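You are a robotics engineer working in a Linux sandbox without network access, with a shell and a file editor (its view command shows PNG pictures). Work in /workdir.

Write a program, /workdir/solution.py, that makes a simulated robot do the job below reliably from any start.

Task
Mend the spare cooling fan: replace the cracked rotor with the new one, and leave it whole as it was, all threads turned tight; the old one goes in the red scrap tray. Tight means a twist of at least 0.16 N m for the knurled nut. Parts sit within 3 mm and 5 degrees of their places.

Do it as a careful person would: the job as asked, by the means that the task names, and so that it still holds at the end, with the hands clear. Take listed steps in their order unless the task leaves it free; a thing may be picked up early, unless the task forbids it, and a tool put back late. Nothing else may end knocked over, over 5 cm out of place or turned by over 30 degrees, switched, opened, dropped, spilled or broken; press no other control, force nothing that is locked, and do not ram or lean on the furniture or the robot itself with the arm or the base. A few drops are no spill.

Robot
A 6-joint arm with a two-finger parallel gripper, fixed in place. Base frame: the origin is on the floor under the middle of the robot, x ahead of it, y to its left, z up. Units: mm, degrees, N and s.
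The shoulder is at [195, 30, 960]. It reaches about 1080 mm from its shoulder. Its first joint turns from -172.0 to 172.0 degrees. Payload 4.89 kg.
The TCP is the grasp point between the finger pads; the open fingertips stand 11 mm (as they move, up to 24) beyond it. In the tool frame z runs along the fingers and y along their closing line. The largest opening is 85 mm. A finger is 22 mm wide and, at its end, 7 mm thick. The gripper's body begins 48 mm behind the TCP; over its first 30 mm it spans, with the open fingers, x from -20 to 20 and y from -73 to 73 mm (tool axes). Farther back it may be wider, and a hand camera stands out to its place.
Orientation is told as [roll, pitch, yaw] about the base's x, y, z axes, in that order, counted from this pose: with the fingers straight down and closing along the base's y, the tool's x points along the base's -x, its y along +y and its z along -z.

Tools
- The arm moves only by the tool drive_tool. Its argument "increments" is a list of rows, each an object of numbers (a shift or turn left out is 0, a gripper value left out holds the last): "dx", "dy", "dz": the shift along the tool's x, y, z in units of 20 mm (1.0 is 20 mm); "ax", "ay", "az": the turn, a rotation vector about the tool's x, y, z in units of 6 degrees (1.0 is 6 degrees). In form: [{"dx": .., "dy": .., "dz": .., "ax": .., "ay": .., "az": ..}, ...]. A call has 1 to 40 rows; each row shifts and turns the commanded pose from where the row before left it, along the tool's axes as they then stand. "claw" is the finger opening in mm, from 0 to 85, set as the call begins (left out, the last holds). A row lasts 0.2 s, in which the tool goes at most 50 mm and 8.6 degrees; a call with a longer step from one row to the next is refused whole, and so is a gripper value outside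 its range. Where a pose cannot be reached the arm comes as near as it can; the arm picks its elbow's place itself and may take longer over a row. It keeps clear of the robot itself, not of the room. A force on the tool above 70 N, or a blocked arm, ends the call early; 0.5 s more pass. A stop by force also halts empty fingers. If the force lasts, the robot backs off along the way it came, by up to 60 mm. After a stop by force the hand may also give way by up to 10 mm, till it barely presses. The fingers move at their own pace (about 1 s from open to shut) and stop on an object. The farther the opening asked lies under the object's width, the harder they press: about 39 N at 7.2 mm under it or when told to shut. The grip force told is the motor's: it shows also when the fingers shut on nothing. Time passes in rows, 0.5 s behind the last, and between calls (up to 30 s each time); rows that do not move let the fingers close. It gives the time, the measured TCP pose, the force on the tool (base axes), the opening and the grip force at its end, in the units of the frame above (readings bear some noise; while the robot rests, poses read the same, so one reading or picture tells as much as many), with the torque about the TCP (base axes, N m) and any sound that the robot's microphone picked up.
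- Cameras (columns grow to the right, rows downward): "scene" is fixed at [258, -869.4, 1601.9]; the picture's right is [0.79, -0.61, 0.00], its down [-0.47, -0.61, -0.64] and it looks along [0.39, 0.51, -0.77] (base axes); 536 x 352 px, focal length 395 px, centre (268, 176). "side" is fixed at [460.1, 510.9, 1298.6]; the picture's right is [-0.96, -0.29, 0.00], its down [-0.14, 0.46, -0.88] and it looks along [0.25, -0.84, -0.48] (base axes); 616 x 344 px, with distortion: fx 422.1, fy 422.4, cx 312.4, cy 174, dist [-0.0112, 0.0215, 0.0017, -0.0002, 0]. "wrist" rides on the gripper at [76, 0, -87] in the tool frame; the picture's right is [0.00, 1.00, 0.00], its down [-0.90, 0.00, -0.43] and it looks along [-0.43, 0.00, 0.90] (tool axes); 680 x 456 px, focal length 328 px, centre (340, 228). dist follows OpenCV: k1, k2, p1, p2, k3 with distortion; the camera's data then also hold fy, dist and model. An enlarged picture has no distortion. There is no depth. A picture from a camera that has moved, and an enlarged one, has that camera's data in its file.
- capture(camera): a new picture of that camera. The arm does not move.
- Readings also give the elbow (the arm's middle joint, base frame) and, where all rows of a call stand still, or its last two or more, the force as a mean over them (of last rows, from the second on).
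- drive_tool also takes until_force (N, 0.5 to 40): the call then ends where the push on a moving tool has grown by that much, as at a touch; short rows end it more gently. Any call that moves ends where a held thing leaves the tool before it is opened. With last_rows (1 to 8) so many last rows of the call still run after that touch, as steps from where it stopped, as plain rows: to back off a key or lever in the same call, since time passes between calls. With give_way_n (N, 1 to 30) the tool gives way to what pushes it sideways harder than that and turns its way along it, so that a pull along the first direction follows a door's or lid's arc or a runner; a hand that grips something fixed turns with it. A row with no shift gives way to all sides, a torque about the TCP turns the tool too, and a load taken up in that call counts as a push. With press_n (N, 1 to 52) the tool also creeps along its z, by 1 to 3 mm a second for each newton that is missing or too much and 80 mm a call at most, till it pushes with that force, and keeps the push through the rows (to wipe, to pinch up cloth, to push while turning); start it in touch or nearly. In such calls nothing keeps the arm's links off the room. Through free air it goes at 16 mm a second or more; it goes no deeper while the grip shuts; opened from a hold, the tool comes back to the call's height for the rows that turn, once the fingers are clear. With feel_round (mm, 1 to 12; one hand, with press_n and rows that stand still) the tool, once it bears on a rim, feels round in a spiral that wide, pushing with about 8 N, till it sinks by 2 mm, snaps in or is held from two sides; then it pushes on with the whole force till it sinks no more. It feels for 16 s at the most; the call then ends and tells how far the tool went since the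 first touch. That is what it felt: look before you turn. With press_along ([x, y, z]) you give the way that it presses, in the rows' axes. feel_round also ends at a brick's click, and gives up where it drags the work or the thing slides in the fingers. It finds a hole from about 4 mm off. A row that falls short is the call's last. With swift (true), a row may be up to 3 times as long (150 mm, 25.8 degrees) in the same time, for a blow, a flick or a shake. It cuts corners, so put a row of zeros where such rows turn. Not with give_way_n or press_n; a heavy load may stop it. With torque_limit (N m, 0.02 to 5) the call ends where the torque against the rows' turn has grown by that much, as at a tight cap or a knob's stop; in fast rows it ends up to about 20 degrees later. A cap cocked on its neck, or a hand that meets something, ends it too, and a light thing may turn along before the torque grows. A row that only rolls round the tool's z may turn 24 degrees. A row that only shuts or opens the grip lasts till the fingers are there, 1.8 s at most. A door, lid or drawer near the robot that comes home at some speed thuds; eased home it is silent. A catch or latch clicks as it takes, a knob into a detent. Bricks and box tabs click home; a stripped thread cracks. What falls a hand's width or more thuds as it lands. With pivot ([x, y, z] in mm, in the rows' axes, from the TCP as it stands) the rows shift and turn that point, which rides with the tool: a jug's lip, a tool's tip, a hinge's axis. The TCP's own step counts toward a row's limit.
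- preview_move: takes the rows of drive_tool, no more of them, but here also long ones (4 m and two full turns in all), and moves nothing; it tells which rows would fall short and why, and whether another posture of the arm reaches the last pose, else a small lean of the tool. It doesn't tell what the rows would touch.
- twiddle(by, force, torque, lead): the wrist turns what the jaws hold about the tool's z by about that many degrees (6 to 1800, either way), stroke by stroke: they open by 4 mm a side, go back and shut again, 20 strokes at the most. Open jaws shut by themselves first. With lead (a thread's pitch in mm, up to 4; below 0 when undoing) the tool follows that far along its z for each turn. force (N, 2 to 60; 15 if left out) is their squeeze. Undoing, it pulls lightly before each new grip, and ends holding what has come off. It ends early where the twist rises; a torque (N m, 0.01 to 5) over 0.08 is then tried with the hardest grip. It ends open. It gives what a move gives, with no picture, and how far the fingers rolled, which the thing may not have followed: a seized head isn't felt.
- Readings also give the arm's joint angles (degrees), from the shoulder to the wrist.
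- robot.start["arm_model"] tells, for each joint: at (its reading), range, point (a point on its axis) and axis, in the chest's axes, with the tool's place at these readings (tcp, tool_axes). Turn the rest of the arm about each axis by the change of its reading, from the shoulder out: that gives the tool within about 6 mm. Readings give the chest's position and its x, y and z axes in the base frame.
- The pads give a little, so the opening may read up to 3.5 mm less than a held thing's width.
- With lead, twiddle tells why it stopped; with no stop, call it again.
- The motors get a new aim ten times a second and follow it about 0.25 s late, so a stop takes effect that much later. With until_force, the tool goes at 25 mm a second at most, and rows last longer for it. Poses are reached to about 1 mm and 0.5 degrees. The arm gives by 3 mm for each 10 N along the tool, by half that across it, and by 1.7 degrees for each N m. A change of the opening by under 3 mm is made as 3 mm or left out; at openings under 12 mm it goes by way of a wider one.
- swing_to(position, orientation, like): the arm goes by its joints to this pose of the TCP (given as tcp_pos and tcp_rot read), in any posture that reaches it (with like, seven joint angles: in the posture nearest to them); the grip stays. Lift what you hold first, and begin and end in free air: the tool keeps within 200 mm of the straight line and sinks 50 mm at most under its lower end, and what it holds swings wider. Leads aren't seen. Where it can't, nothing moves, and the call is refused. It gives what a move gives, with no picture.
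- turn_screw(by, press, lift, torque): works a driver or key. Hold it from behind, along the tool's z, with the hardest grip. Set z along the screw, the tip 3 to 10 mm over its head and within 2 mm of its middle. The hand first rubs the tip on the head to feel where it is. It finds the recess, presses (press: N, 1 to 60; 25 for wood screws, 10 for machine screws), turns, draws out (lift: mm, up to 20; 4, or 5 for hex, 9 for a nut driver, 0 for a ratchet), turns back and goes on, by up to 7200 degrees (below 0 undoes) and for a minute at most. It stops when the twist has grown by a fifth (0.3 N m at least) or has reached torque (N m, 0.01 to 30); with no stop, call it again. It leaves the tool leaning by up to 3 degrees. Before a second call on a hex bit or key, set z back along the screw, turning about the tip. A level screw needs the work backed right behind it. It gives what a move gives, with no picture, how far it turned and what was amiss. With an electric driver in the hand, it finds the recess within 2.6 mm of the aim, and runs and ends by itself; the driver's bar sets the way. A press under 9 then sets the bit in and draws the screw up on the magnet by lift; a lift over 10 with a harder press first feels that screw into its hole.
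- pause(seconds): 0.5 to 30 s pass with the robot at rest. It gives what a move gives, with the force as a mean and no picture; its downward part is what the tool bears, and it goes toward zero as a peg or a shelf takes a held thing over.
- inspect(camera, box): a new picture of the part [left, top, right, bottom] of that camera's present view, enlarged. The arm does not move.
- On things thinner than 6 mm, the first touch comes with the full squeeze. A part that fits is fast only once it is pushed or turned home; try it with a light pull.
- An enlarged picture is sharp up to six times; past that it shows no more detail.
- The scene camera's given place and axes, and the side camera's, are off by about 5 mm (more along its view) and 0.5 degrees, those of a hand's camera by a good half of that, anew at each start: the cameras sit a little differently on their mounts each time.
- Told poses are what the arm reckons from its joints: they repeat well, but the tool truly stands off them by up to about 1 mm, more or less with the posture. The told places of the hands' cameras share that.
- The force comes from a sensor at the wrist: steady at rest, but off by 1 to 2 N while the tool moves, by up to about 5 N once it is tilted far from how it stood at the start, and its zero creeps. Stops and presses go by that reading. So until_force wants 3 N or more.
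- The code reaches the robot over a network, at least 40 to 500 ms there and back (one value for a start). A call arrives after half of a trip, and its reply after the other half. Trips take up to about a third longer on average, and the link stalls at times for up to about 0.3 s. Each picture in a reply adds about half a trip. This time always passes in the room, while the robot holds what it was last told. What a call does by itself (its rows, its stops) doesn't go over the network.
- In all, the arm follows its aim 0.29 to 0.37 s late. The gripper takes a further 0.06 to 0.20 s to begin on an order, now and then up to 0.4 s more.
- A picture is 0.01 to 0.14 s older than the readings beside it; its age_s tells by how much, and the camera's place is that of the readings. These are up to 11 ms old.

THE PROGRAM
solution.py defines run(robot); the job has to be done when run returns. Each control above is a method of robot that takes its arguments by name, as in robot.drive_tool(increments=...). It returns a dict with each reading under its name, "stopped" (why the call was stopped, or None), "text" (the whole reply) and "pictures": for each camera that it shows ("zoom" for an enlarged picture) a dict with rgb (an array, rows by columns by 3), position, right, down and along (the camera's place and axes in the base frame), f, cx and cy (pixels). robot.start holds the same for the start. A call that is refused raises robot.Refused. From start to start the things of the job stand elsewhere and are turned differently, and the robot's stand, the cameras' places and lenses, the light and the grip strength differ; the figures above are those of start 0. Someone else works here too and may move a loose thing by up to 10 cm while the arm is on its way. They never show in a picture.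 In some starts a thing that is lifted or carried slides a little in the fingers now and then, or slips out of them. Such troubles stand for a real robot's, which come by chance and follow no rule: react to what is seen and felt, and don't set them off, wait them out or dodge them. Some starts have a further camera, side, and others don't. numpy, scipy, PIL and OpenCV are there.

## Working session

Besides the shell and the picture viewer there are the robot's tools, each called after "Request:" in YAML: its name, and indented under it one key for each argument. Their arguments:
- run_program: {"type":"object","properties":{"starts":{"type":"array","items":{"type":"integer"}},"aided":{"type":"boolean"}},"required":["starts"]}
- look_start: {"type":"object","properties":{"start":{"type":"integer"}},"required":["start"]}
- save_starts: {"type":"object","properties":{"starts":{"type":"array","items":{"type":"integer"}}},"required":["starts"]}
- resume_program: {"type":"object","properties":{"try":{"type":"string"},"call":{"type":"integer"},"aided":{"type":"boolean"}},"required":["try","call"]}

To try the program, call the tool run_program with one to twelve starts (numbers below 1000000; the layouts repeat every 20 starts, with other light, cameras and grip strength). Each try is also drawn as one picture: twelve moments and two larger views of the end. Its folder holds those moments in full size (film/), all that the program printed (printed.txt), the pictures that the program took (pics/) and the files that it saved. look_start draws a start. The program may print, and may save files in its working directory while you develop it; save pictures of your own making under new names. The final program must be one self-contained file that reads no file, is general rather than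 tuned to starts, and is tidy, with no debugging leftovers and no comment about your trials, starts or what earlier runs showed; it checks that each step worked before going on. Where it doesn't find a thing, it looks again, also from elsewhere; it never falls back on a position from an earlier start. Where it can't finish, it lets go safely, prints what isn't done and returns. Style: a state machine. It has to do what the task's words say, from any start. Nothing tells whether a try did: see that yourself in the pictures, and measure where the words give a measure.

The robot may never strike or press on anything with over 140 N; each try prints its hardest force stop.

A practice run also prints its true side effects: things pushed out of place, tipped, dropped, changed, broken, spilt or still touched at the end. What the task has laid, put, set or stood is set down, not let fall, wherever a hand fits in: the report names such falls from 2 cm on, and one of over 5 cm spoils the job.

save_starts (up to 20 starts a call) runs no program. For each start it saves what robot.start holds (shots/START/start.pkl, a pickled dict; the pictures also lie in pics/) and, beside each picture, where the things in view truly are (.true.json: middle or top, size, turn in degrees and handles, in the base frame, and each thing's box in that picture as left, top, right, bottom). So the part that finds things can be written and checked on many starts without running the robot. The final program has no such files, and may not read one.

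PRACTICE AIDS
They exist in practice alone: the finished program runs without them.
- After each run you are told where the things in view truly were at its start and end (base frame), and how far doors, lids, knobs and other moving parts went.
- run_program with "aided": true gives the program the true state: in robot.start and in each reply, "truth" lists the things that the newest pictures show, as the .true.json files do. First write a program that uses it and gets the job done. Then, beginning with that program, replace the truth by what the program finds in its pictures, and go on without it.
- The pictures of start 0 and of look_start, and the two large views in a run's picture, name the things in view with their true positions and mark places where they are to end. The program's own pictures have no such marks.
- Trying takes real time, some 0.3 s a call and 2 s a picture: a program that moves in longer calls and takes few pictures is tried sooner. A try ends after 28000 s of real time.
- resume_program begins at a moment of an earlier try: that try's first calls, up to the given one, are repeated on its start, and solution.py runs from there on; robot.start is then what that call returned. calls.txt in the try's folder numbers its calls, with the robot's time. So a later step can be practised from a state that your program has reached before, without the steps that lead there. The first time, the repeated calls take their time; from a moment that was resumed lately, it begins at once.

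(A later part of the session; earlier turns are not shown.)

```bash
cd /workdir && ls dev && cat dev/b.sh && cat dev/p0_geometry.py dev/p1_vision.py
```

```text
b.sh
dbg.py
e1.py
e10.py
e2.py
e3.py
e4.py
e5.py
e6.py
e7.py
e8.py
e9.py
ed.py
l.sh
last_full.py
lib.py
m.py
mounts.pkl
p0_geometry.py
p1_vision.py
p2_arm.py
p3_job.py
p4_states.py
t.py
t1.py
t10.py
t2.py
t3.py
t4.py
t5.py
t6.py
t7.py
t8.py
t9.py
top.py
#!/bin/sh
# build: b.sh [extra dev files]
cd /workdir; cat dev/p[0-9]_*.py "$@" > solution.py; python -c "import solution"; rm -rf __pycache__; wc -l solution.py
"""Replace the cracked rotor of the spare cooling fan.

Units are mm, degrees, N and N m.  A part's frame has its origin in the middle of
the part's top face and z up its axis.  The hand's frame lies at the TCP, with z up
the fingers and x away from the wrist camera, so that it is upright with the fingers down.
"""
from collections import Counter, namedtuple
from dataclasses import dataclass, replace
from enum import Enum
from itertools import chain, combinations, product

import cv2
import numpy as np
from scipy import ndimage
from scipy.optimize import least_squares
from scipy.spatial.transform import Rotation

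ORIGIN, UP = np.zeros(3), np.array([0.0, 0.0, 1.0])
TOOL_AXES = np.diag([-1.0, 1.0, -1.0])      # in the hand's frame


# ---------------------------------------------------------------- geometry

def unit(v):
    return v / (np.linalg.norm(v, axis=-1, keepdims=True) + 1e-12)


def rotation(vector):
    return Rotation.from_rotvec(vector, degrees=True).as_matrix()


def rotation_vector(matrix):
    return Rotation.from_matrix(matrix).as_rotvec(degrees=True)


def spin(angle):
    return rotation(UP * angle)


def leaning(yaw, lean):
    """A hand's axes at this yaw, leaning away from its camera's side."""
    return spin(yaw) @ rotation([0, lean, 0])


def angle_between(a, b):
    return float(np.degrees(np.arccos(np.clip(unit(a) @ unit(b), -1, 1))))


def swing(a, b):
    """The shortest turn that takes direction a to direction b."""
    return rotation(unit(np.cross(a, b)) * angle_between(a, b))


def wrap(angle, period=360.0):
    return (angle + period / 2) % period - period / 2


def bearing(v):
    return float(np.degrees(np.arctan2(v[1], v[0])))


def at_height(p, z):
    return np.array([p[0], p[1], z], float)


def apart(a, b):
    """Distance as seen from above."""
    return float(np.hypot(a[0] - b[0], a[1] - b[1]))


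def circle(radius, z=0.0, count=48, centre=(0.0, 0.0)):
    a = np.arange(count) * 2 * np.pi / count
    return np.c_[centre[0] + radius * np.cos(a), centre[1] + radius * np.sin(a), np.full(count, z)]


class Pose(namedtuple("Pose", "p R")):
    """A frame: its origin p and its axes, the columns of R."""

    def __matmul__(self, other):
        return Pose(self.p + self.R @ other.p, self.R @ other.R)

    def inverse(self):
        return Pose(-self.R.T @ self.p, self.R.T)

    def apply(self, points):
        return points @ self.R.T + self.p

    def shifted(self, by):
        return Pose(self.p + by, self.R)

    def at_height(self, z):
        return Pose(at_height(self.p, z), self.R)

    def nudged(self, change):
        """Shifted by change[:3] and turned about its own origin by change[3:]."""
        return Pose(self.p + change[:3], rotation(change[3:]) @ self.R)

    @property
    def axis(self):
        return self.R[:, 2]

    @property
    def tilt(self):
        return angle_between(self.axis, UP)

    @property
    def yaw(self):
        return bearing(swing(self.axis, UP) @ self.R[:, 0])


def upright(p, yaw=0.0):
    return Pose(np.array(p, float), spin(yaw))


# ---------------------------------------------------------------- pictures

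def tip_reach(opening):
    """How far the fingertips stand beyond the TCP."""
    return float(np.interp(opening, [0, 22, 36, 50, 68, 85], [23.6, 23.8, 22.9, 20.8, 16.7, 10.8]))


def gripper_blocks(opening):
    """Convex blocks, in the hand's frame, that cover the fingers and their body."""
    half, tip = opening / 2 - 0.5, tip_reach(opening)
    sections = [[(11.5, half, half + 9, tip), (11.5, half, half + 9, tip - 40)],
                [(9, half + 5, half + 17, tip - 2), (9, half + 5, half + 20, tip - 30)],
                [(15, half + 1, half + 24, tip - 28), (21, half - 1, half + 36, tip - 42),
                 (21, min(half - 1, 14), 73, -50)]]
    blocks = [[(sx * x, side * y, z) for x, y0, y1, z in block for y in (y0, y1) for sx in (-1, 1)]
              for block in sections for side in (-1, 1)]
    blocks.append([(x, y, z) for x in (-32, 20) for y in (-45, 45) for z in (-48, -70)])
    return [np.array(block) @ TOOL_AXES for block in blocks]


def inside(outline, pixels, margin):
    """Which pixels lie in the convex hull of the outline, grown by the margin."""
    hull = cv2.convexHull(outline.astype(np.float32))[:, 0].astype(float)
    along = unit(np.roll(hull, -1, axis=0) - hull)
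    outward = np.c_[along[:, 1], -along[:, 0]]
    return (pixels @ outward.T - (hull * outward).sum(1)).max(1) < margin


def sample(image, pixels):
    grid = pixels.astype(np.float32)
    return cv2.remap(image, grid[..., 0], grid[..., 1], cv2.INTER_LINEAR)


def grid(plane, half, cell):
    """A square of points in the xy plane of a pose."""
    steps = np.arange(-half, half + cell / 2, cell)
    x, y = np.meshgrid(steps, steps)
    return plane.apply(np.stack([x, y, np.zeros_like(x)], -1))


def largest_patch(mask):
    labels, count = ndimage.label(mask)
    return labels == 1 + np.bincount(labels.ravel())[1:].argmax() if count else mask


class View:
    """A picture with its camera, and the part of it that the gripper leaves clear."""

    def __init__(self, picture, hand=None, opening=None, mount=None):
        self.rgb = np.asarray(picture["rgb"], np.float32)
        axes = np.array([picture[k] for k in ("right", "down", "along")], float).T
        self.told = Pose(np.array(picture["position"], float), Rotation.from_matrix(axes).as_matrix())
        self.hand, self.camera = hand, self.told
        self.f = float(picture["f"])
        self.centre = np.array([picture["cx"], picture["cy"]], float) - 0.5
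        self.clear = np.zeros(self.rgb.shape[:2], np.float32)
        self.clear[3:-3, 3:-3] = 1
        self._channels = {}
        if hand:
            self.remount(mount)
            for block in gripper_blocks(opening):
                corners = self.project(hand.apply(block)).clip(-20000, 20000).round().astype(np.int32)
                cv2.fillConvexPoly(self.clear, cv2.convexHull(corners), 0)

    def remount(self, mount):
        """Correct the told camera pose by three shifts and three turns, in the hand's axes."""
        self.camera = self.told.nudged(np.r_[self.hand.R @ mount[:3], self.hand.R @ mount[3:]])

    def project(self, points):
        local = (points - self.camera.p) @ self.camera.R
        return self.centre + self.f * local[..., :2] / np.maximum(local[..., 2:], 1.0)

    def hit(self, pixels, z):
        """Where the rays of the pixels meet the level z."""
        rays = np.c_[(pixels - self.centre) / self.f, np.ones(len(pixels))] @ self.camera.R.T
        return self.camera.p + rays * (z - self.camera.p[2]) / np.minimum(rays[:, 2:], -1e-6)

    def middle(self, z):
        """The place at the level z that a wrist picture shows midway over the fingers."""
        return self.hit(self.centre * [[1, 0.7]], z)[0]

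    def scale(self, points):
        """Pixels to a millimetre at the points."""
        return self.f / np.maximum((points - self.camera.p) @ self.camera.axis, 20.0)

    def shows(self, pixels):
        return sample(self.clear, pixels) > 0.99

    def channel(self, name):
        if name not in self._channels:
            r, g, b = np.moveaxis(self.rgb, -1, 0)
            image = {"yellow": lambda: (r + g) / 2 - b, "shade": lambda: 60 * np.log(self.rgb + 20)}[name]()
            self._channels[name] = cv2.GaussianBlur(image, (0, 0), 0.9)
        return self._channels[name]

    def colours(self, points):
        return sample(self.rgb, self.project(points))


def is_yellow(rgb):
    r, g, b = np.moveaxis(rgb, -1, 0)
    return (b < 0.6 * g - 5) & (g > 0.55 * r) & (g < 1.05 * r)


def is_red(rgb):
    r, g, b = np.moveaxis(rgb, -1, 0)
    return (g < 0.6 * r - 3) & (b < 0.6 * r) & (b > 0.4 * g)


# ---------------------------------------------------------------- shapes

def rim(radius, z, count, centre=(0.0, 0.0), wire=0.0):
    """Points and tangents along a round edge, or along a wire of that half thickness."""
    return np.c_[circle(radius, z, count, centre), np.cross(UP, circle(1, 0, count)), np.full(count, wire)]


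def spoke(angle, radii, z, wire):
    way = spin(angle)[:, 0]
    return np.array([np.r_[way * r + UP * z, way, wire] for r in radii])


def turned(*profile):
    """A convex solid of revolution from (radius, z) pairs."""
    return np.vstack([circle(radius, z) for radius, z in profile])


@dataclass(eq=False)
class Shape:
    """A kind of part: what a camera sees of it, its size, and how it is gripped."""
    solids: list            # convex bodies that show their outlines
    lines: np.ndarray       # further edges and wires
    key_radii: np.ndarray   # the circles that a search goes by, at the level key_z
    key_z: float
    footprint: list         # discs, as (centre, radius)
    height: float
    width: float            # what the fingers close on, with the TCP grip_z over the top
    grip_z: float
    channel: str = "shade"
    period: float = 0       # in yaw, if the part isn't round
    covers: tuple = ()      # convex bodies that only hide edges

    @property
    def radius(self):
        return self.footprint[0][1]

    @property
    def small(self):
        """Whether a fall may leave it on its side or upside down."""
        return self.radius < 20

    def edges(self, view, pose):
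        """Visible edge points in the part's frame, their normals in the picture, and wire sizes."""
        outlines = [view.project(pose.apply(solid)) for solid in (*self.solids, *self.covers)]
        rows, owners = [self.lines], [np.full(len(self.lines), -1)]
        for index, (solid, outline) in enumerate(zip(self.solids, outlines)):
            order = cv2.convexHull(outline.astype(np.float32), returnPoints=False)[:, 0]
            order = np.r_[order, order[0]]
            length = np.r_[0, np.cumsum(np.linalg.norm(np.diff(outline[order], axis=0), axis=1))]
            marks = np.linspace(0, length[-1], 64, endpoint=False)
            border = np.stack([np.interp(marks, length, c) for c in solid[order].T], -1)
            rows.append(np.c_[border, unit(np.roll(border, -1, 0) - np.roll(border, 1, 0)), np.zeros(64)])
            owners.append(np.full(64, index))
        rows, owners = np.vstack(rows), np.concatenate(owners)
        points, tangents, wires = rows[:, :3], rows[:, 3:6], rows[:, 6]
        pixels = view.project(pose.apply(points))
        along = unit(view.project(pose.apply(points + 0.1 * tangents)) - pixels)
        near_face = np.clip((view.camera.p - pose.p) @ pose.axis, -self.height, 0)
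        facing = (owners < 0) & (np.abs(points[:, 2] - near_face) < 1)
        keep = view.shows(pixels[None])[0]
        for index, outline in enumerate(outlines):
            keep &= facing | (owners == index) | ~inside(outline, pixels, 1.0)
        return points[keep], np.c_[along[:, 1], -along[:, 0]][keep], wires[keep]


GUARD_RINGS = np.linspace(32, 110.5, 8)
PIN_CIRCLE = 134
EYES = circle(PIN_CIRCLE, 0, 3)

CAP = Shape([turned((9, 0), (10.4, -0.6), (11, -2), (11, -9), (10.4, -10.4), (9, -11)),
             turned((8.5, -11), (8.5, -29))], np.zeros((0, 7)),
            key_radii=np.array([11]), key_z=-2, footprint=[(ORIGIN, 11)],
            height=29, width=22, grip_z=9, channel="yellow")
# On the fan, the bright eye under a cap mirrors its stem, so only the head's outline counts.
FITTED_CAP = replace(CAP, solids=CAP.solids[:1], covers=CAP.solids[1:])
NUT = Shape([turned((14.9, 0), (14.9, -14))],
            np.r_[rim(14.9, 0, 48), rim(6.1, 0, 24), rim(5.3, -0.9, 24),
                  rim(14.9, -14, 48), rim(6.1, -14, 24), rim(5.3, -13.1, 24)],
            key_radii=np.array([14.9, 5.7]), key_z=0, footprint=[(ORIGIN, 15)],
            height=14, width=30, grip_z=12)
ROTOR = Shape([turned((19, 0), (19, -15))], np.r_[rim(46, -15, 120), rim(19, 0, 48), rim(5.2, -0.3, 32)],
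              key_radii=np.array([46]), key_z=-15, footprint=[(ORIGIN, 106)],
              height=34, width=38, grip_z=11)
GUARD = Shape([turned((18.5, 0), (20, -2), (20, -14))],
              np.vstack([rim(radius, -14.7, int(radius / 2), wire=1.2) for radius in GUARD_RINGS]
                        + [spoke(angle, GUARD_RINGS[1:] - 5.6, -16, 1.2) for angle in range(0, 360, 60)]
                        + [rim(radius, -33, 24, eye) for eye in EYES for radius in (5.3, 10)]),
              key_radii=GUARD_RINGS, key_z=-14.7, footprint=[(ORIGIN, 112)] + [(eye, 10) for eye in EYES],
              height=37, width=40, grip_z=10, period=120)

# Heights over the bench of the tops of things on the fan, and the tray's size.
GUARD_TOP, CAP_TOP, PIN_TOP, NUT_TOP, SPINDLE_TOP, ROTOR_TOP = 87, 83, 68, 62, 59, 48
CAP_SEATS = EYES + UP * CAP_TOP
TRAY_SIDE, TRAY_RIM, TRAY_FLOOR = 260, 30, 4


# ---------------------------------------------------------------- fitting

Match = namedtuple("Match", "points pixels normals found")
Sighting = namedtuple("Sighting", "pose score")

# How far a guess may be off: three shifts and three turns, in the base's axes.
ANY_POSE = (50, 50, 50, 30, 30, 30)
IN_HAND = (1, 1, 20, 30, 30, 30)
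UNTILTED = (1, 1, 20, 0, 0, 30)
ON_LEVEL = (50, 50, 0, 0, 0, 30)
NEAR, WIDE = (4, 3, 2, 1.5, 1, 1), (10, 8, 5, 3, 2, 1.5, 1)
SEEN, SURE = 0.55, 0.66         # scores of a sighting that will do, and of one that ends a search


def match_edges(shape, view, pose, span):
    """Pair the shape's edge points with picture edges up to span mm across them."""
    points, normals, wires = shape.edges(view, pose)
    if not len(points):
        return Match(points, normals, normals, np.zeros(0, bool))
    pixels = view.project(pose.apply(points))
    reach = np.clip(span * view.scale(pose.p), 2.5, 80)
    offsets = np.arange(-np.ceil(reach) - 0.5, np.ceil(reach) + 0.6, 0.5)
    across = pixels[:, None] + offsets[:, None] * normals[:, None]
    along = np.c_[-normals[:, 1], normals[:, 0]][:, None]
    image = view.channel(shape.channel)

    def slope(shift):
        ends = [across + (np.c_[shift + end] * normals)[:, None] for end in (0.5, -0.5)]
        return np.atleast_3d(np.mean([sample(image, ends[0] + k * along) - sample(image, ends[1] + k * along)
                                      for k in (-1.5, 0, 1.5)], 0))

    half = np.where(wires > 0, np.maximum(wires * view.scale(pose.apply(points)), 1.2), 0)
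    change = slope(-half)
    if wires.any():
        change -= slope(half) * (wires > 0)[:, None, None]
    strength = np.sqrt((change ** 2).mean(-1))
    before, here, after = strength[:, :-2], strength[:, 1:-1], strength[:, 2:]
    floor = 0.8 if shape.channel == "shade" else 2.5
    peak = (here >= before) & (here > after) & (here > floor) & view.shows(across)[:, 1:-1]
    merit = peak * here ** 0.7 * np.exp(-(offsets[1:-1] / reach) ** 2)
    pick = np.arange(len(points)), merit.argmax(1)
    bend = np.minimum(before[pick] - 2 * here[pick] + after[pick], -1e-6)
    shift = offsets[1 + pick[1]] + 0.25 * ((before[pick] - after[pick]) / bend).clip(-1, 1)
    return Match(points, pixels + shift[:, None] * normals, normals, merit[pick] > 0)


def misfit(view, pose, match):
    """How far, in mm, each matched edge point lies from its edge."""
    gaps = ((view.project(pose.apply(match.points)) - match.pixels) * match.normals).sum(1)
    return gaps[match.found] / view.scale(pose.p)


def agreement(shape, view, pose, tolerance=0.5):
    """The share of the shape's visible edges that the picture bears out."""
    match = match_edges(shape, view, pose, 1.5)
    good = np.abs(misfit(view, pose, match)) < max(tolerance, 0.7 / view.scale(pose.p))
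    return good.sum() / max(len(match.points), 40, 0.5 * len(shape.lines))


def soften(gaps, width):
    """Residuals whose squares grow only slowly beyond the width."""
    return np.sign(gaps) * np.sqrt(np.log1p((gaps / width) ** 2))


def fit(shape, views, guess, freedom, spans=NEAR):
    """Draw the shape from the guess onto the pictures' edges."""
    freedom = np.r_[freedom[:5], freedom[5] if shape.period or guess.tilt > 45 else 0.0]
    basis = np.eye(6)[:, freedom > 0]
    change = np.zeros(basis.shape[1])

    def residuals(x, matches, span):
        pose = guess.nudged(basis @ x)
        gaps = np.concatenate([misfit(view, pose, match) for view, match in zip(views, matches)])
        return np.r_[soften(gaps, span / 3), 2 * x / freedom[freedom > 0]]

    for span in spans:
        matches = [match_edges(shape, view, guess.nudged(basis @ change), span) for view in views]
        change = least_squares(residuals, change, max_nfev=12, args=(matches, span)).x
    pose = guess.nudged(basis @ change)
    return Sighting(pose, np.mean([agreement(shape, view, pose) for view in views]))


def best(sightings):
    return max(sightings, key=lambda sighting: sighting.score, default=Sighting(None, 0.0))


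def fit_resting(shape, view, guess, levels):
    """Fit a part that most likely stands upright, with its top at one of these levels."""
    free = best(fit(shape, [view], start, ANY_POSE)
                for start in (guess, fit(shape, [view], guess, ON_LEVEL, WIDE).pose))
    level = min(levels, key=lambda z: abs(z - free.pose.p[2]))
    resting = best(fit(shape, [view], upright(view.hit(view.project(pose.p)[None], level)[0], pose.yaw), ON_LEVEL)
                   for pose in (guess, free.pose))
    return resting if resting.score > 0.8 * free.score else free


def fit_held(shape, view, guess):
    """Fit a part that may have slid in the fingers; a tilt too small to tell is left out."""
    free = best(fit(shape, [view], guess.shifted(-UP * slide), IN_HAND) for slide in (0, 4, 8, -4))
    if np.radians(angle_between(free.pose.axis, guess.axis)) * shape.key_radii.max() > 0.4:
        return free
    return fit(shape, [view], Pose(free.pose.p, swing(free.pose.axis, guess.axis) @ free.pose.R), UNTILTED)


# ---------------------------------------------------------------- searching

def edge_field(image, valid, floor):
    """Edge directions as doubled angles, of length near 1 on any clear edge."""
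    gy, gx = np.gradient(np.atleast_3d(image), axis=(0, 1))
    xx, yy, xy = (gx * gx).mean(-1), (gy * gy).mean(-1), (gx * gy).mean(-1)
    weight = ndimage.binary_erosion(valid, iterations=2) / (xx + yy + floor ** 2)
    return [np.float32((xx - yy) * weight), np.float32(2 * xy * weight)]


def circle_votes(field, radii):
    """For each cell, how well the edges agree with circles of these radii round it."""
    steps = np.arange(-int(radii.max()) - 3, int(radii.max()) + 4)
    x, y = np.meshgrid(steps, steps)
    band = np.exp(-(np.hypot(x, y)[..., None] - radii) ** 2 / 3).sum(-1)
    angle = 2 * np.arctan2(y, x)
    return sum(cv2.filter2D(layer, -1, np.float32(band * wave / band.sum()), borderType=cv2.BORDER_CONSTANT)
               for layer, wave in zip(field, (np.cos(angle), np.sin(angle))))


def proposals(shape, view, place, half, axes, lifts):
    """Poses round the place, with these axes and so much higher, that show the key circles."""
    centre, eye = place + UP * shape.key_z, view.camera.p
    cell = max(0.9 / view.scale(centre), min(shape.key_radii.max() / 40, 1.0))
    found = []
    for axis in axes:
        plane = Pose(centre, swing(UP, axis))
        places = grid(plane, half + shape.key_radii.max(), cell)
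        pixels = view.project(places)
        floor = 1.5 if shape.channel == "shade" else 6
        field = edge_field(sample(view.channel(shape.channel), pixels), view.shows(pixels), floor)
        for lift in lifts:
            nearer = 1 - lift / (eye[2] - centre[2])
            votes = circle_votes(field, shape.key_radii / nearer / cell)
            for at in zip(*np.nonzero((votes == ndimage.maximum_filter(votes, 9)) & (votes > 0.12))):
                top = eye + (places[at] - eye) * nearer - axis * shape.key_z
                found.append(Sighting(Pose(top, plane.R), votes[at]))
    return [sighting.pose for sighting in sorted(found, key=lambda sighting: -sighting.score)]


def search(shape, view, place, half, allowed, tumbled=False):
    """Find the part within about half of the place: at its level, or if tumbled, also propped up."""
    axes, lifts, freedom, count = [UP], [0], ON_LEVEL, 8
    if tumbled:
        axes += [rotation(way) @ UP for tilt, ways in ((12, 6), (24, 10)) for way in circle(tilt, 0, ways)]
        lifts, freedom, count = range(-16, 90, 8), ANY_POSE, 24
    guesses = [pose for pose in proposals(shape, view, place, half, axes, lifts) if allowed(pose)][:count]
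    sightings = [fit(shape, [view], guess, freedom) for guess in guesses]
    found = best(sighting for sighting in sightings if allowed(sighting.pose))
    if shape.period and found.pose:
        turns = [found.pose @ upright(ORIGIN, yaw - shape.period / 2) for yaw in range(shape.period)]
        found = fit(shape, [view], max(turns, key=lambda pose: agreement(shape, view, pose, 1.2)), freedom)
    return found


def yellow_rays(view, level):
    """Rays from the camera to the small yellowish patches that it shows near this level."""
    places = grid(upright(view.middle(level)), 400, 2.5)
    pixels = view.project(places)
    valid = np.float32(view.shows(pixels))
    yellow = sample(view.channel("shade"), pixels) @ [0, 1, -1] * valid
    patch, around = (ndimage.gaussian_filter(yellow, size) / (ndimage.gaussian_filter(valid, size) + 0.01)
                     for size in (3, 9))
    contrast = (patch - around) * valid
    return unit(places[(contrast == ndimage.maximum_filter(contrast, 9)) & (contrast > 6)] - view.camera.p)


def yellow_things(views, level):
    """Places, from this level up to the fan's top, where two views both show such a patch."""
    first, second = (view.camera.p for view in views)
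    for a, b in product(*(yellow_rays(view, level) for view in views)):
        s, t = np.linalg.lstsq(np.c_[a, -b], second - first, rcond=None)[0]
        place, gap = (first + s * a + second + t * b) / 2, np.linalg.norm(first + s * a - second - t * b)
        if gap < 8 and angle_between(a, b) > 12 and -8 < place[2] - level < GUARD_TOP + 25:
            yield place


def fit_tumbled(shape, views, middle):
    """Fit a small part that may lie any way up."""
    axes = [rotation(way) @ UP for tilt, ways in ((0, 1), (35, 6), (85, 12), (140, 4), (179, 1))
            for way in circle(tilt, 0, ways)]
    guesses = [Pose(middle + axis * shape.height / 2, swing(UP, axis)) for axis in axes]
    rough = sorted((fit(shape, views, guess, (50, 50, 50, 0, 0, 0), WIDE[1:5]) for guess in guesses),
                   key=lambda sighting: -sighting.score)
    return best(fit(shape, views, sighting.pose, ANY_POSE) for sighting in rough[:6])


def find_fan(view, levels):
    """The fan's foot, at one of these levels, from the triangle of its yellow caps; or None."""
    _, _, stats, blobs = cv2.connectedComponentsWithStats(np.uint8(is_yellow(view.rgb) * view.clear))
    found = []
    for level in levels:
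        spots = view.hit(blobs, level + CAP_TOP - 10)
        area = stats[:, cv2.CC_STAT_AREA] / view.scale(spots) ** 2
        for caps in map(np.array, combinations(spots[(area > 150) & (area < 1500)][:30], 3)):
            error = np.abs(np.linalg.norm(caps - np.roll(caps, 1, 0), axis=1) - PIN_CIRCLE * 3 ** 0.5).max()
            if error < 14:
                middle = caps.mean(0)
                knob = view.colours(circle(10, level + GUARD_TOP, 8, middle)[None])
                if np.median(knob) < 0.45 * view.colours(caps[None])[..., 0].mean():
                    yaw = wrap(bearing(caps[0] - middle), 120)
                    found.append(Sighting(upright(at_height(middle, level), yaw), -error))
    return best(found).pose


def find_tray(view, level):
    """The middle of the red tray's floor, from the outline of its rim."""
    cell = 3
    places = grid(upright(view.middle(level + TRAY_RIM)), 450, cell)
    red = np.float32(np.where(is_red(view.colours(places)), 1, -1) * view.shows(view.project(places)))
    found = []
    for yaw in range(-44, 45, 2):
        beyond = np.abs(grid(upright(ORIGIN, -yaw), 210, cell)).max(-1) - TRAY_SIDE / 2
        outline = np.float32(-np.sign(beyond) * (np.abs(beyond) < 12))
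        votes = cv2.filter2D(red, -1, outline / np.abs(outline).sum(), borderType=cv2.BORDER_CONSTANT)
        middle = places.reshape(-1, 3)[votes.argmax()]
        found.append(Sighting(upright(at_height(middle, level + TRAY_FLOOR), yaw), votes.max()))
    return best(found)


def bare_bench(views, places):
    """Which of the places lie on the largest stretch that the views show free of edges."""
    bare = np.zeros(places.shape[:2], bool)
    for view in views:
        gradient = np.gradient(cv2.GaussianBlur(view.channel("shade"), (0, 0), 1.5), axis=(0, 1))
        slope = np.sqrt(np.square(gradient).sum(0).mean(-1))
        limit = max(0.9, 5 * np.percentile(slope, 25))
        edges = ndimage.binary_propagation(slope > 2 * limit, mask=slope > limit)
        smooth = largest_patch(~ndimage.binary_dilation(edges, iterations=2)
                               & (view.clear > 0) & ~is_red(view.rgb))
        bare |= sample(np.float32(smooth), view.project(places)) > 0.5
    return bare


def calibrate(views, fan):
    """Find how the wrist camera truly sits, from the caps seen under several wrist turns.

    Returns the correction to its mount, the fan's pose and the remaining errors.  A shift
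    along the fingers can't be told from the fan's height, and is left at zero.
    """
    def unpack(x):
        mount = np.r_[x[:2], 0, x[2:5]]
        for view in views:
            view.remount(mount)
        return mount, fan.nudged(np.r_[x[5:8], 0, 0, x[8]])

    def gaps(x):
        caps = unpack(x)[1].apply(CAP_SEATS)
        return np.ravel([(view.project(caps[index]) - pixel) / view.scale(caps[index])
                         for view, index, pixel in seen])

    x = np.zeros(9)
    for spans in (WIDE, NEAR, NEAR[3:]):
        seen = []
        for index, place in enumerate(unpack(x)[1].apply(CAP_SEATS)):
            for view in views:
                cap = fit(CAP, [view], upright(place), ON_LEVEL, spans)
                if cap.score > SEEN:
                    seen.append((view, index, view.project(cap.pose.p)))
        x = least_squares(lambda x: np.r_[1.5 * soften(gaps(x), 0.3), x[:2] / 3, x[2:5] / 0.3], x).x
    return *unpack(x), gaps(x)
```

```bash
cd /workdir && cat dev/p2_arm.py dev/p3_job.py
```

```text
# ---------------------------------------------------------------- the arm

class Setback(Exception):
    """A step didn't work; it may be tried again."""


class Arm:
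    """Moves the hand along straight lines, takes its pictures and keeps the latest readings."""

    LINKS, WRIST_AHEAD, WRIST_ASIDE, WRIST_UP = 808, 100, 134, 242
    ROWS_A_CALL = 40

    def __init__(self, robot):
        self.robot = robot
        self.base = np.add(robot.start["chest position"], robot.start["arm_model"]["point"][0])
        self.wrist_range = np.add(robot.start["arm_model"]["range"][-1], (2, -2))
        self.mount = np.zeros(6)
        self.full_view = None
        self.snaps = 0
        self._read(robot.start)
        self.aim = self.hand

    def _read(self, reply):
        axes = Rotation.from_euler("xyz", reply["tcp_rot"], degrees=True).as_matrix()
        self.hand = Pose(np.array(reply["tcp_pos"], float), axes)
        self.push = (reply.get("mean force") or reply["force"])[2]
        self.twist = reply["moment"][2]
        self.opening = reply["grip_width"]
        self.wrist = reply["joint angles"][-1]
        self.text = reply["text"]
        self.snaps += "snap" in self.text

    def reach(self, z):
        """How far from its base the arm can hold the hand upright at this level."""
        rise = min(z + self.WRIST_UP - self.base[2], self.LINKS)
        return np.hypot(np.sqrt(self.LINKS ** 2 - rise ** 2) + self.WRIST_AHEAD, self.WRIST_ASIDE)

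    def drive(self, waypoints, rest=0, **options):
        """Go through the waypoints, then stand for so many rows; tells whether a stop came first."""
        poses = [self.aim] + waypoints
        rows = []
        for step in (a.inverse() @ b for a, b in zip(poses, waypoints)):
            values = np.r_[TOOL_AXES @ step.p / 20, TOOL_AXES @ rotation_vector(step.R) / 6]
            rows.append({key: float(value) for key, value in zip(("dx", "dy", "dz", "ax", "ay", "az"), values)
                         if abs(value) > 1e-6})
        rows += [{}] * rest
        for first in range(0, len(rows), self.ROWS_A_CALL):
            reply = self.robot.drive_tool(increments=rows[first:first + self.ROWS_A_CALL], **options)
            self._read(reply)
            self.aim = poses[min(first + self.ROWS_A_CALL, len(waypoints))]
            if "row's line" in self.text:
                way = unit(poses[-1].p - poses[0].p)
                self.aim = self.aim.shifted(way * ((self.hand.p - self.aim.p) @ way))
            elif reply["stopped"] or "out of reach" in self.text:
                self.aim = self.hand
            if "left the tool" in self.text:
                raise Setback("a part slipped out of the fingers")
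            if reply["stopped"] or "out of reach" in self.text:
                return bool(reply["stopped"])
        return False

    def glide(self, goal, step, **options):
        """Go straight to the goal, turning the way that keeps the wrist within its range."""
        start = self.aim
        swung = wrap(bearing(goal.p - self.base) - bearing(start.p - self.base))
        wrist = np.clip(wrap(self.wrist + swung - goal.yaw + start.yaw), *self.wrist_range)
        turn = self.wrist + swung - wrist
        lean, last_lean = (rotation_vector(swing(UP, pose.axis)) for pose in (start, goal))
        count = 1 + int(max(np.linalg.norm(goal.p - start.p) / step,
                            (abs(turn) + np.linalg.norm(last_lean - lean)) / 8))
        return self.drive([Pose(start.p + np.round(share * (goal.p - start.p), 1),
                                rotation(lean + share * (last_lean - lean)) @ spin(start.yaw + share * turn))
                           for share in np.arange(1, count + 1) / count], **options)

    def move(self, goal, step=35, tolerance=2.0, **options):
        """Go to the goal through free air, and make up for what the hand falls short."""
        for _ in range(3):
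            if self.glide(goal, step, rest=2, **options):
                raise Setback("the arm was stopped on its way")
            miss = np.r_[self.hand.p - goal.p, rotation_vector(self.hand.R @ goal.R.T)]
            size = max(np.linalg.norm(miss[:3]), 1.4 * np.linalg.norm(miss[3:]))
            if size < tolerance:
                return
            self.aim = goal.nudged(miss if size > 1.5 else 0.6 * miss)
        if size > 12:
            raise Setback("a pose is out of reach")

    def nudge(self, up):
        """Shift the aim up by a little; tells how far the hand followed."""
        before = self.hand.p[2]
        self.glide(self.aim.shifted(UP * up), 2, rest=3)
        return self.hand.p[2] - before

    def roll(self, angle, rise=0.0, step=8, **options):
        """Turn about the fingers' axis; tells whether a stop came first."""
        count = 1 + int(abs(angle) / step)
        return self.drive([self.aim @ upright(UP * round(share * rise, 1), round(share * angle, 1))
                           for share in np.arange(1, count + 1) / count], **options)

    def claw(self, opening):
        self.drive([], rest=1, claw=opening)

    def _view(self, picture):
        return View(picture, self.hand, self.opening, self.mount)

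    def look(self):
        self.full_view = self._view(self.robot.capture(camera="wrist")["pictures"]["wrist"])
        return self.full_view

    def look_at(self, shape, pose):
        """A wrist picture, enlarged round the part where that is small in it."""
        full = self.full_view
        place = (full.hand @ self.hand.inverse() @ pose).apply(-UP * 10)
        size = np.array(full.rgb.shape[1::-1])
        share = (shape.key_radii.max() + 18) * full.scale(place) / size[1]
        if share > 0.45:
            return self.look()
        half = np.round(size * share)
        middle = np.clip(np.round(full.project(place)), half, size - half)
        box = [int(edge) for edge in np.r_[middle - half, middle + half]]
        return self._view(self.robot.inspect(camera="wrist", box=box)["pictures"]["zoom"])


# ---------------------------------------------------------------- handling

TRAVEL = 138            # the TCP's height over the bench at which a held part clears the fan
HOVER = 45              # how far over its grip the hand looks at a part
EXACT = 0.7             # how closely the hand has to meet a pose that matters
MAP_HALF, MAP_CELL = 700, 5
PITCH, THREAD = 1.5, 9  # the nut's thread, and its length
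STROKE = 310            # the wrist's turn in one grip
TIGHT = 0.3             # well over the 0.16 N m asked for
FIRM = 16               # the push that sends a cap home
LEAN_TO_TAKE, LEAN_TO_SET = 22, 60      # between them, a toppled part makes about a quarter turn


class Part:
    """One thing of the job: where it was last seen, and where it belongs on the fan."""

    def __init__(self, name, shape, seat, yaw=0.0):
        self.name, self.shape, self.seat, self.pose = name, shape, seat, seat
        self.yaw = yaw          # the hand's yaw at the seat
        self.spot = None        # its place on the bench while it is off
        self.grip = None        # its pose in the hand
        self.home = True        # whether it is fitted to the fan

    @property
    def middle(self):
        return self.pose.apply(-UP * self.shape.height / 2)

    def swap_faces(self):
        """Take the other face for the top; those of the nut look alike."""
        self.pose = self.pose @ Pose(-UP * self.shape.height, rotation([180, 0, 0]))

    def on_seat(self):
        return np.linalg.norm(self.pose.p - self.seat.p) < 3 and self.pose.tilt < 4.5

    def toppled(self):
        return self.shape.small and self.pose.tilt > 10

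    def parked(self):
        return np.linalg.norm(self.pose.p - self.spot.p) < 20 and self.pose.tilt < 4.5


class Job:
    """What is known of the bench and the parts, and the ways to handle them."""

    def __init__(self, robot):
        self.robot, self.arm = robot, Arm(robot)
        self.step = self.fan = self.tray = self.held = self.bench_room = None
        self.caps, self.parts = [], []
        self.guard = self.nut = self.old_rotor = self.new_rotor = None

    @property
    def bench(self):
        return self.fan.p[2]

    def list_parts(self):
        def seat(top):
            return self.fan.shifted(UP * top)

        self.caps = [Part("cap", CAP, upright(place), wrap(bearing(place - self.fan.p), 180))
                     for place in self.fan.apply(CAP_SEATS)]
        self.guard = Part("guard", GUARD, seat(GUARD_TOP), self.fan.yaw)
        self.nut = Part("nut", NUT, seat(NUT_TOP))
        self.old_rotor = Part("cracked rotor", ROTOR, seat(ROTOR_TOP))
        self.new_rotor = Part("new rotor", ROTOR, seat(ROTOR_TOP))
        self.parts = [self.guard, self.nut, *self.caps, self.old_rotor, self.new_rotor]

    # ---- room on the bench

    def room(self, places, part):
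        """How far the places are from the bench's edge and from anything on it but the part."""
        cells = (places[..., :2] - self.fan.p[:2] + MAP_HALF) / MAP_CELL
        gaps = [np.linalg.norm((places - pose.apply(centre))[..., :2], axis=-1) - radius
                for other in self.parts if other is not part
                for pose in (other.pose, other.spot) if pose
                for centre, radius in other.shape.footprint]
        return np.min([sample(self.bench_room, cells)] + gaps, 0)

    def choose_spot(self, part):
        """Give the part a roomy place on the bench before the fan, other than the one it had."""
        places = grid(upright(self.fan.p + UP * part.shape.height), MAP_HALF, MAP_CELL)
        slack = np.min([self.room(places + self.fan.R @ centre, part) - radius
                        for centre, radius in part.shape.footprint], 0)
        out = np.linalg.norm((places - self.arm.base)[..., :2], axis=-1)
        usable = (slack > 0) & (out > 320) & (out < 800) & (places[..., 0] < self.fan.p[0])
        if part.spot:
            usable &= np.linalg.norm(places - part.spot.p, axis=-1) > 80
        if not usable.any():
            raise Setback(f"there is no room on the bench for the {part.name}")
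        merit = np.minimum(slack, 60) - 0.05 * np.linalg.norm(places - self.fan.p, axis=-1)
        part.spot = Pose(places[usable][merit[usable].argmax()], self.fan.R)

    def turning_spot(self, part):
        """A place on the bench with room beyond it for the hand to lean far outward."""
        places = grid(upright(self.fan.p), MAP_HALF, MAP_CELL)
        out = (places - self.arm.base) * [1, 1, 0]
        slack = np.min([self.room(places + unit(out) * beyond, part) + beyond / 5
                        for beyond in range(0, 300, 50)], 0)
        slack[np.abs(np.linalg.norm(out, axis=-1) - 500) > 70] = 0
        if slack.max() < 40:
            raise Setback(f"there is no room on the bench to turn the {part.name}")
        return places.reshape(-1, 3)[slack.argmax()]

    # ---- going and looking

    def travel(self, goal, **options):
        """Take the hand to the goal by a way that clears the fan."""
        arm, level = self.arm, self.bench + TRAVEL
        if apart(arm.hand.p, goal.p) > 25:
            if arm.hand.p[2] < level - 5:
                arm.move(arm.aim.at_height(level))
            if goal.p[2] < level - 5:
                arm.move(goal.at_height(level), **options)
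        arm.move(goal, **options)

    def overlook(self, place, height, yaw=0.0):
        """A picture of the place from so high over the bench, or from as near as the arm gets."""
        arm, z = self.arm, self.bench + height
        out = at_height(place - arm.base, 0)
        distance = np.clip(np.linalg.norm(out), 240 + 0.4 * height, arm.reach(z))
        tcp = at_height(arm.base + unit(out) * distance, z)
        self.travel(Pose(tcp, swing(UP, tcp - at_height(place, self.bench)) @ spin(yaw)), claw=85)
        return arm.look()

    def tour(self):
        """Pictures of the bench all round the fan."""
        for offset in ((-40, -320, 0), (-280, -260, 0), (-280, 220, 0), (-40, 320, 0)):
            yield self.overlook(self.fan.p + offset, 330)

    def could_be(self, part, place):
        """Whether the place isn't known to be taken by a part that looks much like this one."""
        return all(apart(place, other.middle) > part.shape.radius + 4 for other in self.parts
                   if other is not part and abs(other.shape.radius - part.shape.radius) < 5)

    def spot_large(self, part, view, tumbled=False):
        """Search a whole picture for the guard or a rotor."""
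        level = self.bench + part.shape.height

        def allowed(pose):
            return -12 < pose.p[2] - level < 90 and pose.tilt < 40 and self.could_be(part, pose.p)

        middle = view.middle(level + 16 * tumbled)
        return search(part.shape, view, middle, 280 / view.scale(middle), allowed, tumbled)

    def sightings(self, part):
        """Look for the part round its last known place, then from higher up, then all over."""
        stations = ((190, 0), (190, 90), (190, -90), (300, -60), (300, 60))
        earlier = []
        for view in chain((self.overlook(part.pose.p, *station) for station in stations), self.tour()):
            if part.shape.small:
                yield best(fit_tumbled(part.shape, (other, view), place) for other in earlier
                           for place in yellow_things((other, view), self.bench) if self.could_be(part, place))
            else:
                yield from (self.spot_large(part, view, tumbled) for tumbled in (False, True))
            earlier.append(view)

    def find(self, part):
        """Search for the part, and note its pose."""
        found = best([])
        for sighting in self.sightings(part):
            found = best([found, sighting])
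            if found.score > SURE:
                break
        if found.score < SEEN:
            raise Setback(f"the {part.name} is nowhere to be seen")
        reversed_nut = part is self.nut and found.pose.axis @ (part.pose.axis + UP / 4) < 0
        part.pose = found.pose
        if reversed_nut:
            part.swap_faces()

    def confirm(self, part, view=None):
        """Look whether the part is about where it was thought to be, and note its pose."""
        shape, guess = part.shape, part.pose
        view = view or self.arm.look_at(shape, guess)
        floor = self.tray.p[2] if np.abs(guess.p - self.tray.p).max() < TRAY_SIDE / 2 else self.bench
        if part is self.nut and part.home:
            seen = best(fit(NUT, [view], part.seat.shifted(UP * up), UNTILTED) for up in (0, THREAD / 2, THREAD))
        elif shape is CAP and np.linalg.norm(guess.p - part.seat.p) < 6:
            seen = fit(FITTED_CAP, [view], part.seat, UNTILTED)
        elif shape.small:
            if abs(guess.p[2] - floor - shape.height) < 4 and not part.toppled():
                guess = upright(at_height(guess.p, floor + shape.height))
            seen = best(fit(shape, [view], guess, ON_LEVEL, spans) for spans in (NEAR, WIDE))
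        else:
            seen = fit_resting(shape, view, guess, (part.seat.p[2], floor + shape.height))
        if seen.score > SEEN:
            part.pose = seen.pose
        return seen.score > SEEN

    def find_tray(self):
        for view in chain([self.overlook(self.tray.p - [30, 0, 0], 300)], self.tour()):
            tray = find_tray(view, self.bench)
            if tray.score > SEEN:
                return tray.pose
        raise Setback("the scrap tray is nowhere to be seen")

    # ---- picking up

    def finger_yaw(self, part):
        """The hand's yaw for a grip: in line with the part, or where the fingers have room."""
        if part.shape.period:
            return wrap(part.pose.yaw, part.shape.period)
        if apart(part.pose.p, part.seat.p) < 10:
            return part.yaw
        fingers = np.array([[(0, side * (part.shape.width / 2 + 16), 0) for side in (-1, 1)]])
        return max((0, -30, 30, -60, 60, -90),
                   key=lambda yaw: min(self.room(upright(part.pose.p, yaw).apply(fingers), part).min(), 22))

    def grasp_axes(self, part, target):
        """How the hand stands on the part.

        It leans outward where the part or its target is far away, and, where there is room,
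        towards the top of a part that has toppled.
        """
        arm, pose = self.arm, part.pose
        if part.toppled():
            yaw = bearing(-pose.axis if pose.tilt < 170 else pose.p - arm.base)
            roomy = self.room(part.middle[None, None], part) > 30 and apart(pose.p, arm.base) > 400
            return leaning(yaw, -min(pose.tilt, LEAN_TO_TAKE) if roomy else 0)
        far = max(pose.p, target.p, key=lambda place: apart(place, arm.base))
        sine = np.clip((apart(far, arm.base) - arm.reach(self.bench + TRAVEL)) / arm.WRIST_UP, 0, 0.4)
        yaw = bearing(far - arm.base) if sine else self.finger_yaw(part)
        return swing(UP, pose.axis) @ leaning(yaw, -np.degrees(np.arcsin(sine)))

    def grasp_pose(self, part, target):
        """The hand's pose on the part, with the fingertips clear of what lies under the grip."""
        shape, axes = part.shape, self.grasp_axes(part, target)
        hand = Pose(part.pose.apply(-UP * 6) + axes[:, 2] * (6 + shape.grip_z), axes)
        tips = hand.apply(np.array([(x, 0, -tip_reach(shape.width)) for x in (-11, 11)]))
        up = UP if part.toppled() else part.pose.axis
        return hand.shifted(up * max((part.pose.apply(shape.solids[0]) @ up).min() + 1.5 - (tips @ up).min(), 0))

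    def reach_for(self, part, target):
        """Bring the open fingers round the part, which may have been moved meanwhile."""
        arm = self.arm
        for _ in range(4):
            grasp = self.grasp_pose(part, target)
            self.travel(grasp.shifted(grasp.axis * HOVER), claw=part.shape.width + 20)
            if not self.confirm(part):
                self.find(part)
                continue
            hover, grasp = grasp, self.grasp_pose(part, target)
            if np.linalg.norm(grasp.p - hover.p) > 4 or angle_between(grasp.axis, hover.axis) > 4:
                continue
            arm.move(grasp, 5, EXACT, until_force=8)
            if self.confirm(part) and apart(self.grasp_pose(part, target).p, arm.hand.p) < 2:
                return
            arm.move(grasp.shifted(grasp.axis * HOVER), 10)
        raise Setback(f"the fingers couldn't be set round the {part.name}")

    def holds(self, part):
        return -5 < self.arm.opening - part.shape.width < 2

    def close_on(self, part):
        self.arm.claw(part.shape.width - 16)
        if not self.holds(part):
            raise Setback(f"the fingers didn't close on the {part.name}")

    def take(self, part, target):
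        """Pick the part up; one that has toppled is first turned back on its foot."""
        for _ in range(5):
            self.reach_for(part, target)
            self.close_on(part)
            self.lift(part)
            if not part.toppled():
                return
            self.put_aside(part)
        raise Setback(f"the {part.name} doesn't stay on its foot")

    def lift(self, part):
        """Draw the gripped part straight up from where it sits."""
        arm = self.arm
        self.held, part.grip, part.home = part, arm.hand.inverse() @ part.pose, False
        if arm.glide(arm.aim.shifted(UP * 48), 5, until_force=30):
            self.held = None
            raise Setback(f"the {part.name} doesn't come free")
        droop = part.shape.radius * np.sin(np.radians(part.pose.tilt))
        arm.move(arm.aim.at_height(max(arm.aim.p[2], self.bench + TRAVEL + droop)), 15)

    # ---- putting down

    def hand_for(self, part, target):
        """The hand's pose that brings the held part to the target."""
        hand = target @ part.grip.inverse()
        if apart(target.p, self.arm.base) > self.arm.reach(self.bench + TRAVEL):
            yaw = bearing(target.p - self.arm.base)
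        else:
            yaw = part.yaw if apart(target.p, part.seat.p) < 10 else 0
        turn = yaw - hand.yaw
        if part.shape.period:
            turn -= wrap(turn, part.shape.period)
        return target @ upright(ORIGIN, turn) @ part.grip.inverse()

    def measure_grip(self, part):
        """See how the held part sits in the fingers."""
        arm = self.arm
        if not self.holds(part):
            raise Setback(f"the {part.name} is no longer between the fingers")
        guess = arm.hand @ part.grip
        seen = fit_held(part.shape, arm.look_at(part.shape, guess), guess)
        if seen.score < SEEN:
            raise Setback(f"the {part.name} doesn't sit right in the fingers")
        part.grip = arm.hand.inverse() @ seen.pose

    def carry(self, part, target):
        """Bring the held part to the target, by how it is seen to sit in the fingers there."""
        self.travel(self.hand_for(part, target))
        self.measure_grip(part)
        self.arm.move(self.hand_for(part, target), 10, EXACT)

    def arrived(self, part, target):
        """Whether the held part is down at the target, by the hand's height or else by sight."""
        if (self.arm.hand @ part.grip).p[2] > target.p[2] + 3:
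            self.measure_grip(part)
        return (self.arm.hand @ part.grip).p[2] < target.p[2] + 3

    def release(self, part):
        arm = self.arm
        if self.held:
            self.held, part.pose = None, arm.hand @ part.grip
        arm.claw(part.shape.width + 20)
        arm.move(arm.aim.shifted(arm.aim.axis * HOVER), 15)

    def let_go(self, part):
        """Open the fingers, draw back, and see that the part stays."""
        self.release(part)
        if not self.confirm(part):
            raise Setback(f"the {part.name} didn't stay where it was put")

    def set_down(self, part, target, clearance=16):
        """Lower the held part till it touches; tells whether it then stands at the target."""
        self.carry(part, target.shifted(UP * clearance))
        self.arm.glide(self.hand_for(part, target.shifted(-UP * 6)), 3, until_force=3.5)
        return self.arrived(part, target)

    def park(self, part):
        """Stand the held part on its spot on the bench."""
        if not self.set_down(part, part.spot):
            self.choose_spot(part)
            raise Setback(f"something lies where the {part.name} was to go")
        self.let_go(part)

    def put_aside(self, part):
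        """Set the held part on the bench by touch, as near upright as the hand can lean."""
        if part.shape.small:
            spot = self.turning_spot(part)
            axes = leaning(bearing(spot - self.arm.base), min(part.grip.tilt, LEAN_TO_SET))
            self.travel(Pose(spot + UP * 60, axes))
        else:
            if not part.spot:
                self.choose_spot(part)
            self.travel(self.hand_for(part, part.spot.shifted(UP * 30)))
        self.arm.glide(self.arm.aim.at_height(self.bench + 15), 3, until_force=3.5)
        self.release(part)
        self.find(part)

    def slide_on(self, part, target, peg_top):
        """Lower the held part over its peg or pegs down to the target, feeling for them if need be."""
        arm = self.arm
        self.carry(part, target.at_height(self.bench + peg_top + part.shape.height + 14))
        for _ in range(5):
            goal = at_height(arm.aim.p, self.hand_for(part, target).p[2])
            arm.glide(Pose(goal - UP * 3, arm.aim.R), 3, until_force=6)
            if arm.hand.p[2] < goal[2] + 3:
                return
            if arm.nudge(-4) > -1:
                arm.nudge(4)
                if self.arrived(part, target):
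                    return
                if not self.feel_round():
                    break
        raise Setback(f"the {part.name} doesn't slide on")

    def feel_round(self):
        arm, before = self.arm, self.arm.hand.p[2]
        arm.drive([], rest=5, press_n=8, feel_round=4)
        arm.aim = Pose(arm.hand.p, arm.aim.R)
        return arm.hand.p[2] < before - 1.5

    def comes_free(self):
        """Try the gripped part with a light pull."""
        free = self.arm.nudge(3) > 2
        if not free:
            self.arm.nudge(-3)
        return free

    def leave_seated(self, part):
        self.let_go(part)
        if not part.on_seat():
            raise Setback(f"the {part.name} isn't on its seat")
        part.home = True

    # ---- the nut

    def stroke(self, way, **options):
        """Take a new grip on the nut and turn it: way 1 undoes it, -1 does it up."""
        arm = self.arm
        arm.claw(NUT.width + 12)
        arm.roll(arm.wrist - way * STROKE / 2, step=20)
        self.close_on(self.nut)
        lowest = self.nut.seat.p[2] + NUT.grip_z
        return arm.roll(way * STROKE, max(way * PITCH * STROKE / 360, lowest - arm.aim.p[2]), **options)

    def unscrew_nut(self):
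        """Turn the nut till it comes free, and lift it off."""
        arm, nut = self.arm, self.nut
        for _ in range(12):
            self.stroke(1)
            if self.comes_free():
                nut.pose, nut.yaw = nut.seat.at_height(arm.hand.p[2] - NUT.grip_z), arm.hand.yaw
                return self.lift(nut)
        raise Setback("the nut doesn't come off")
```

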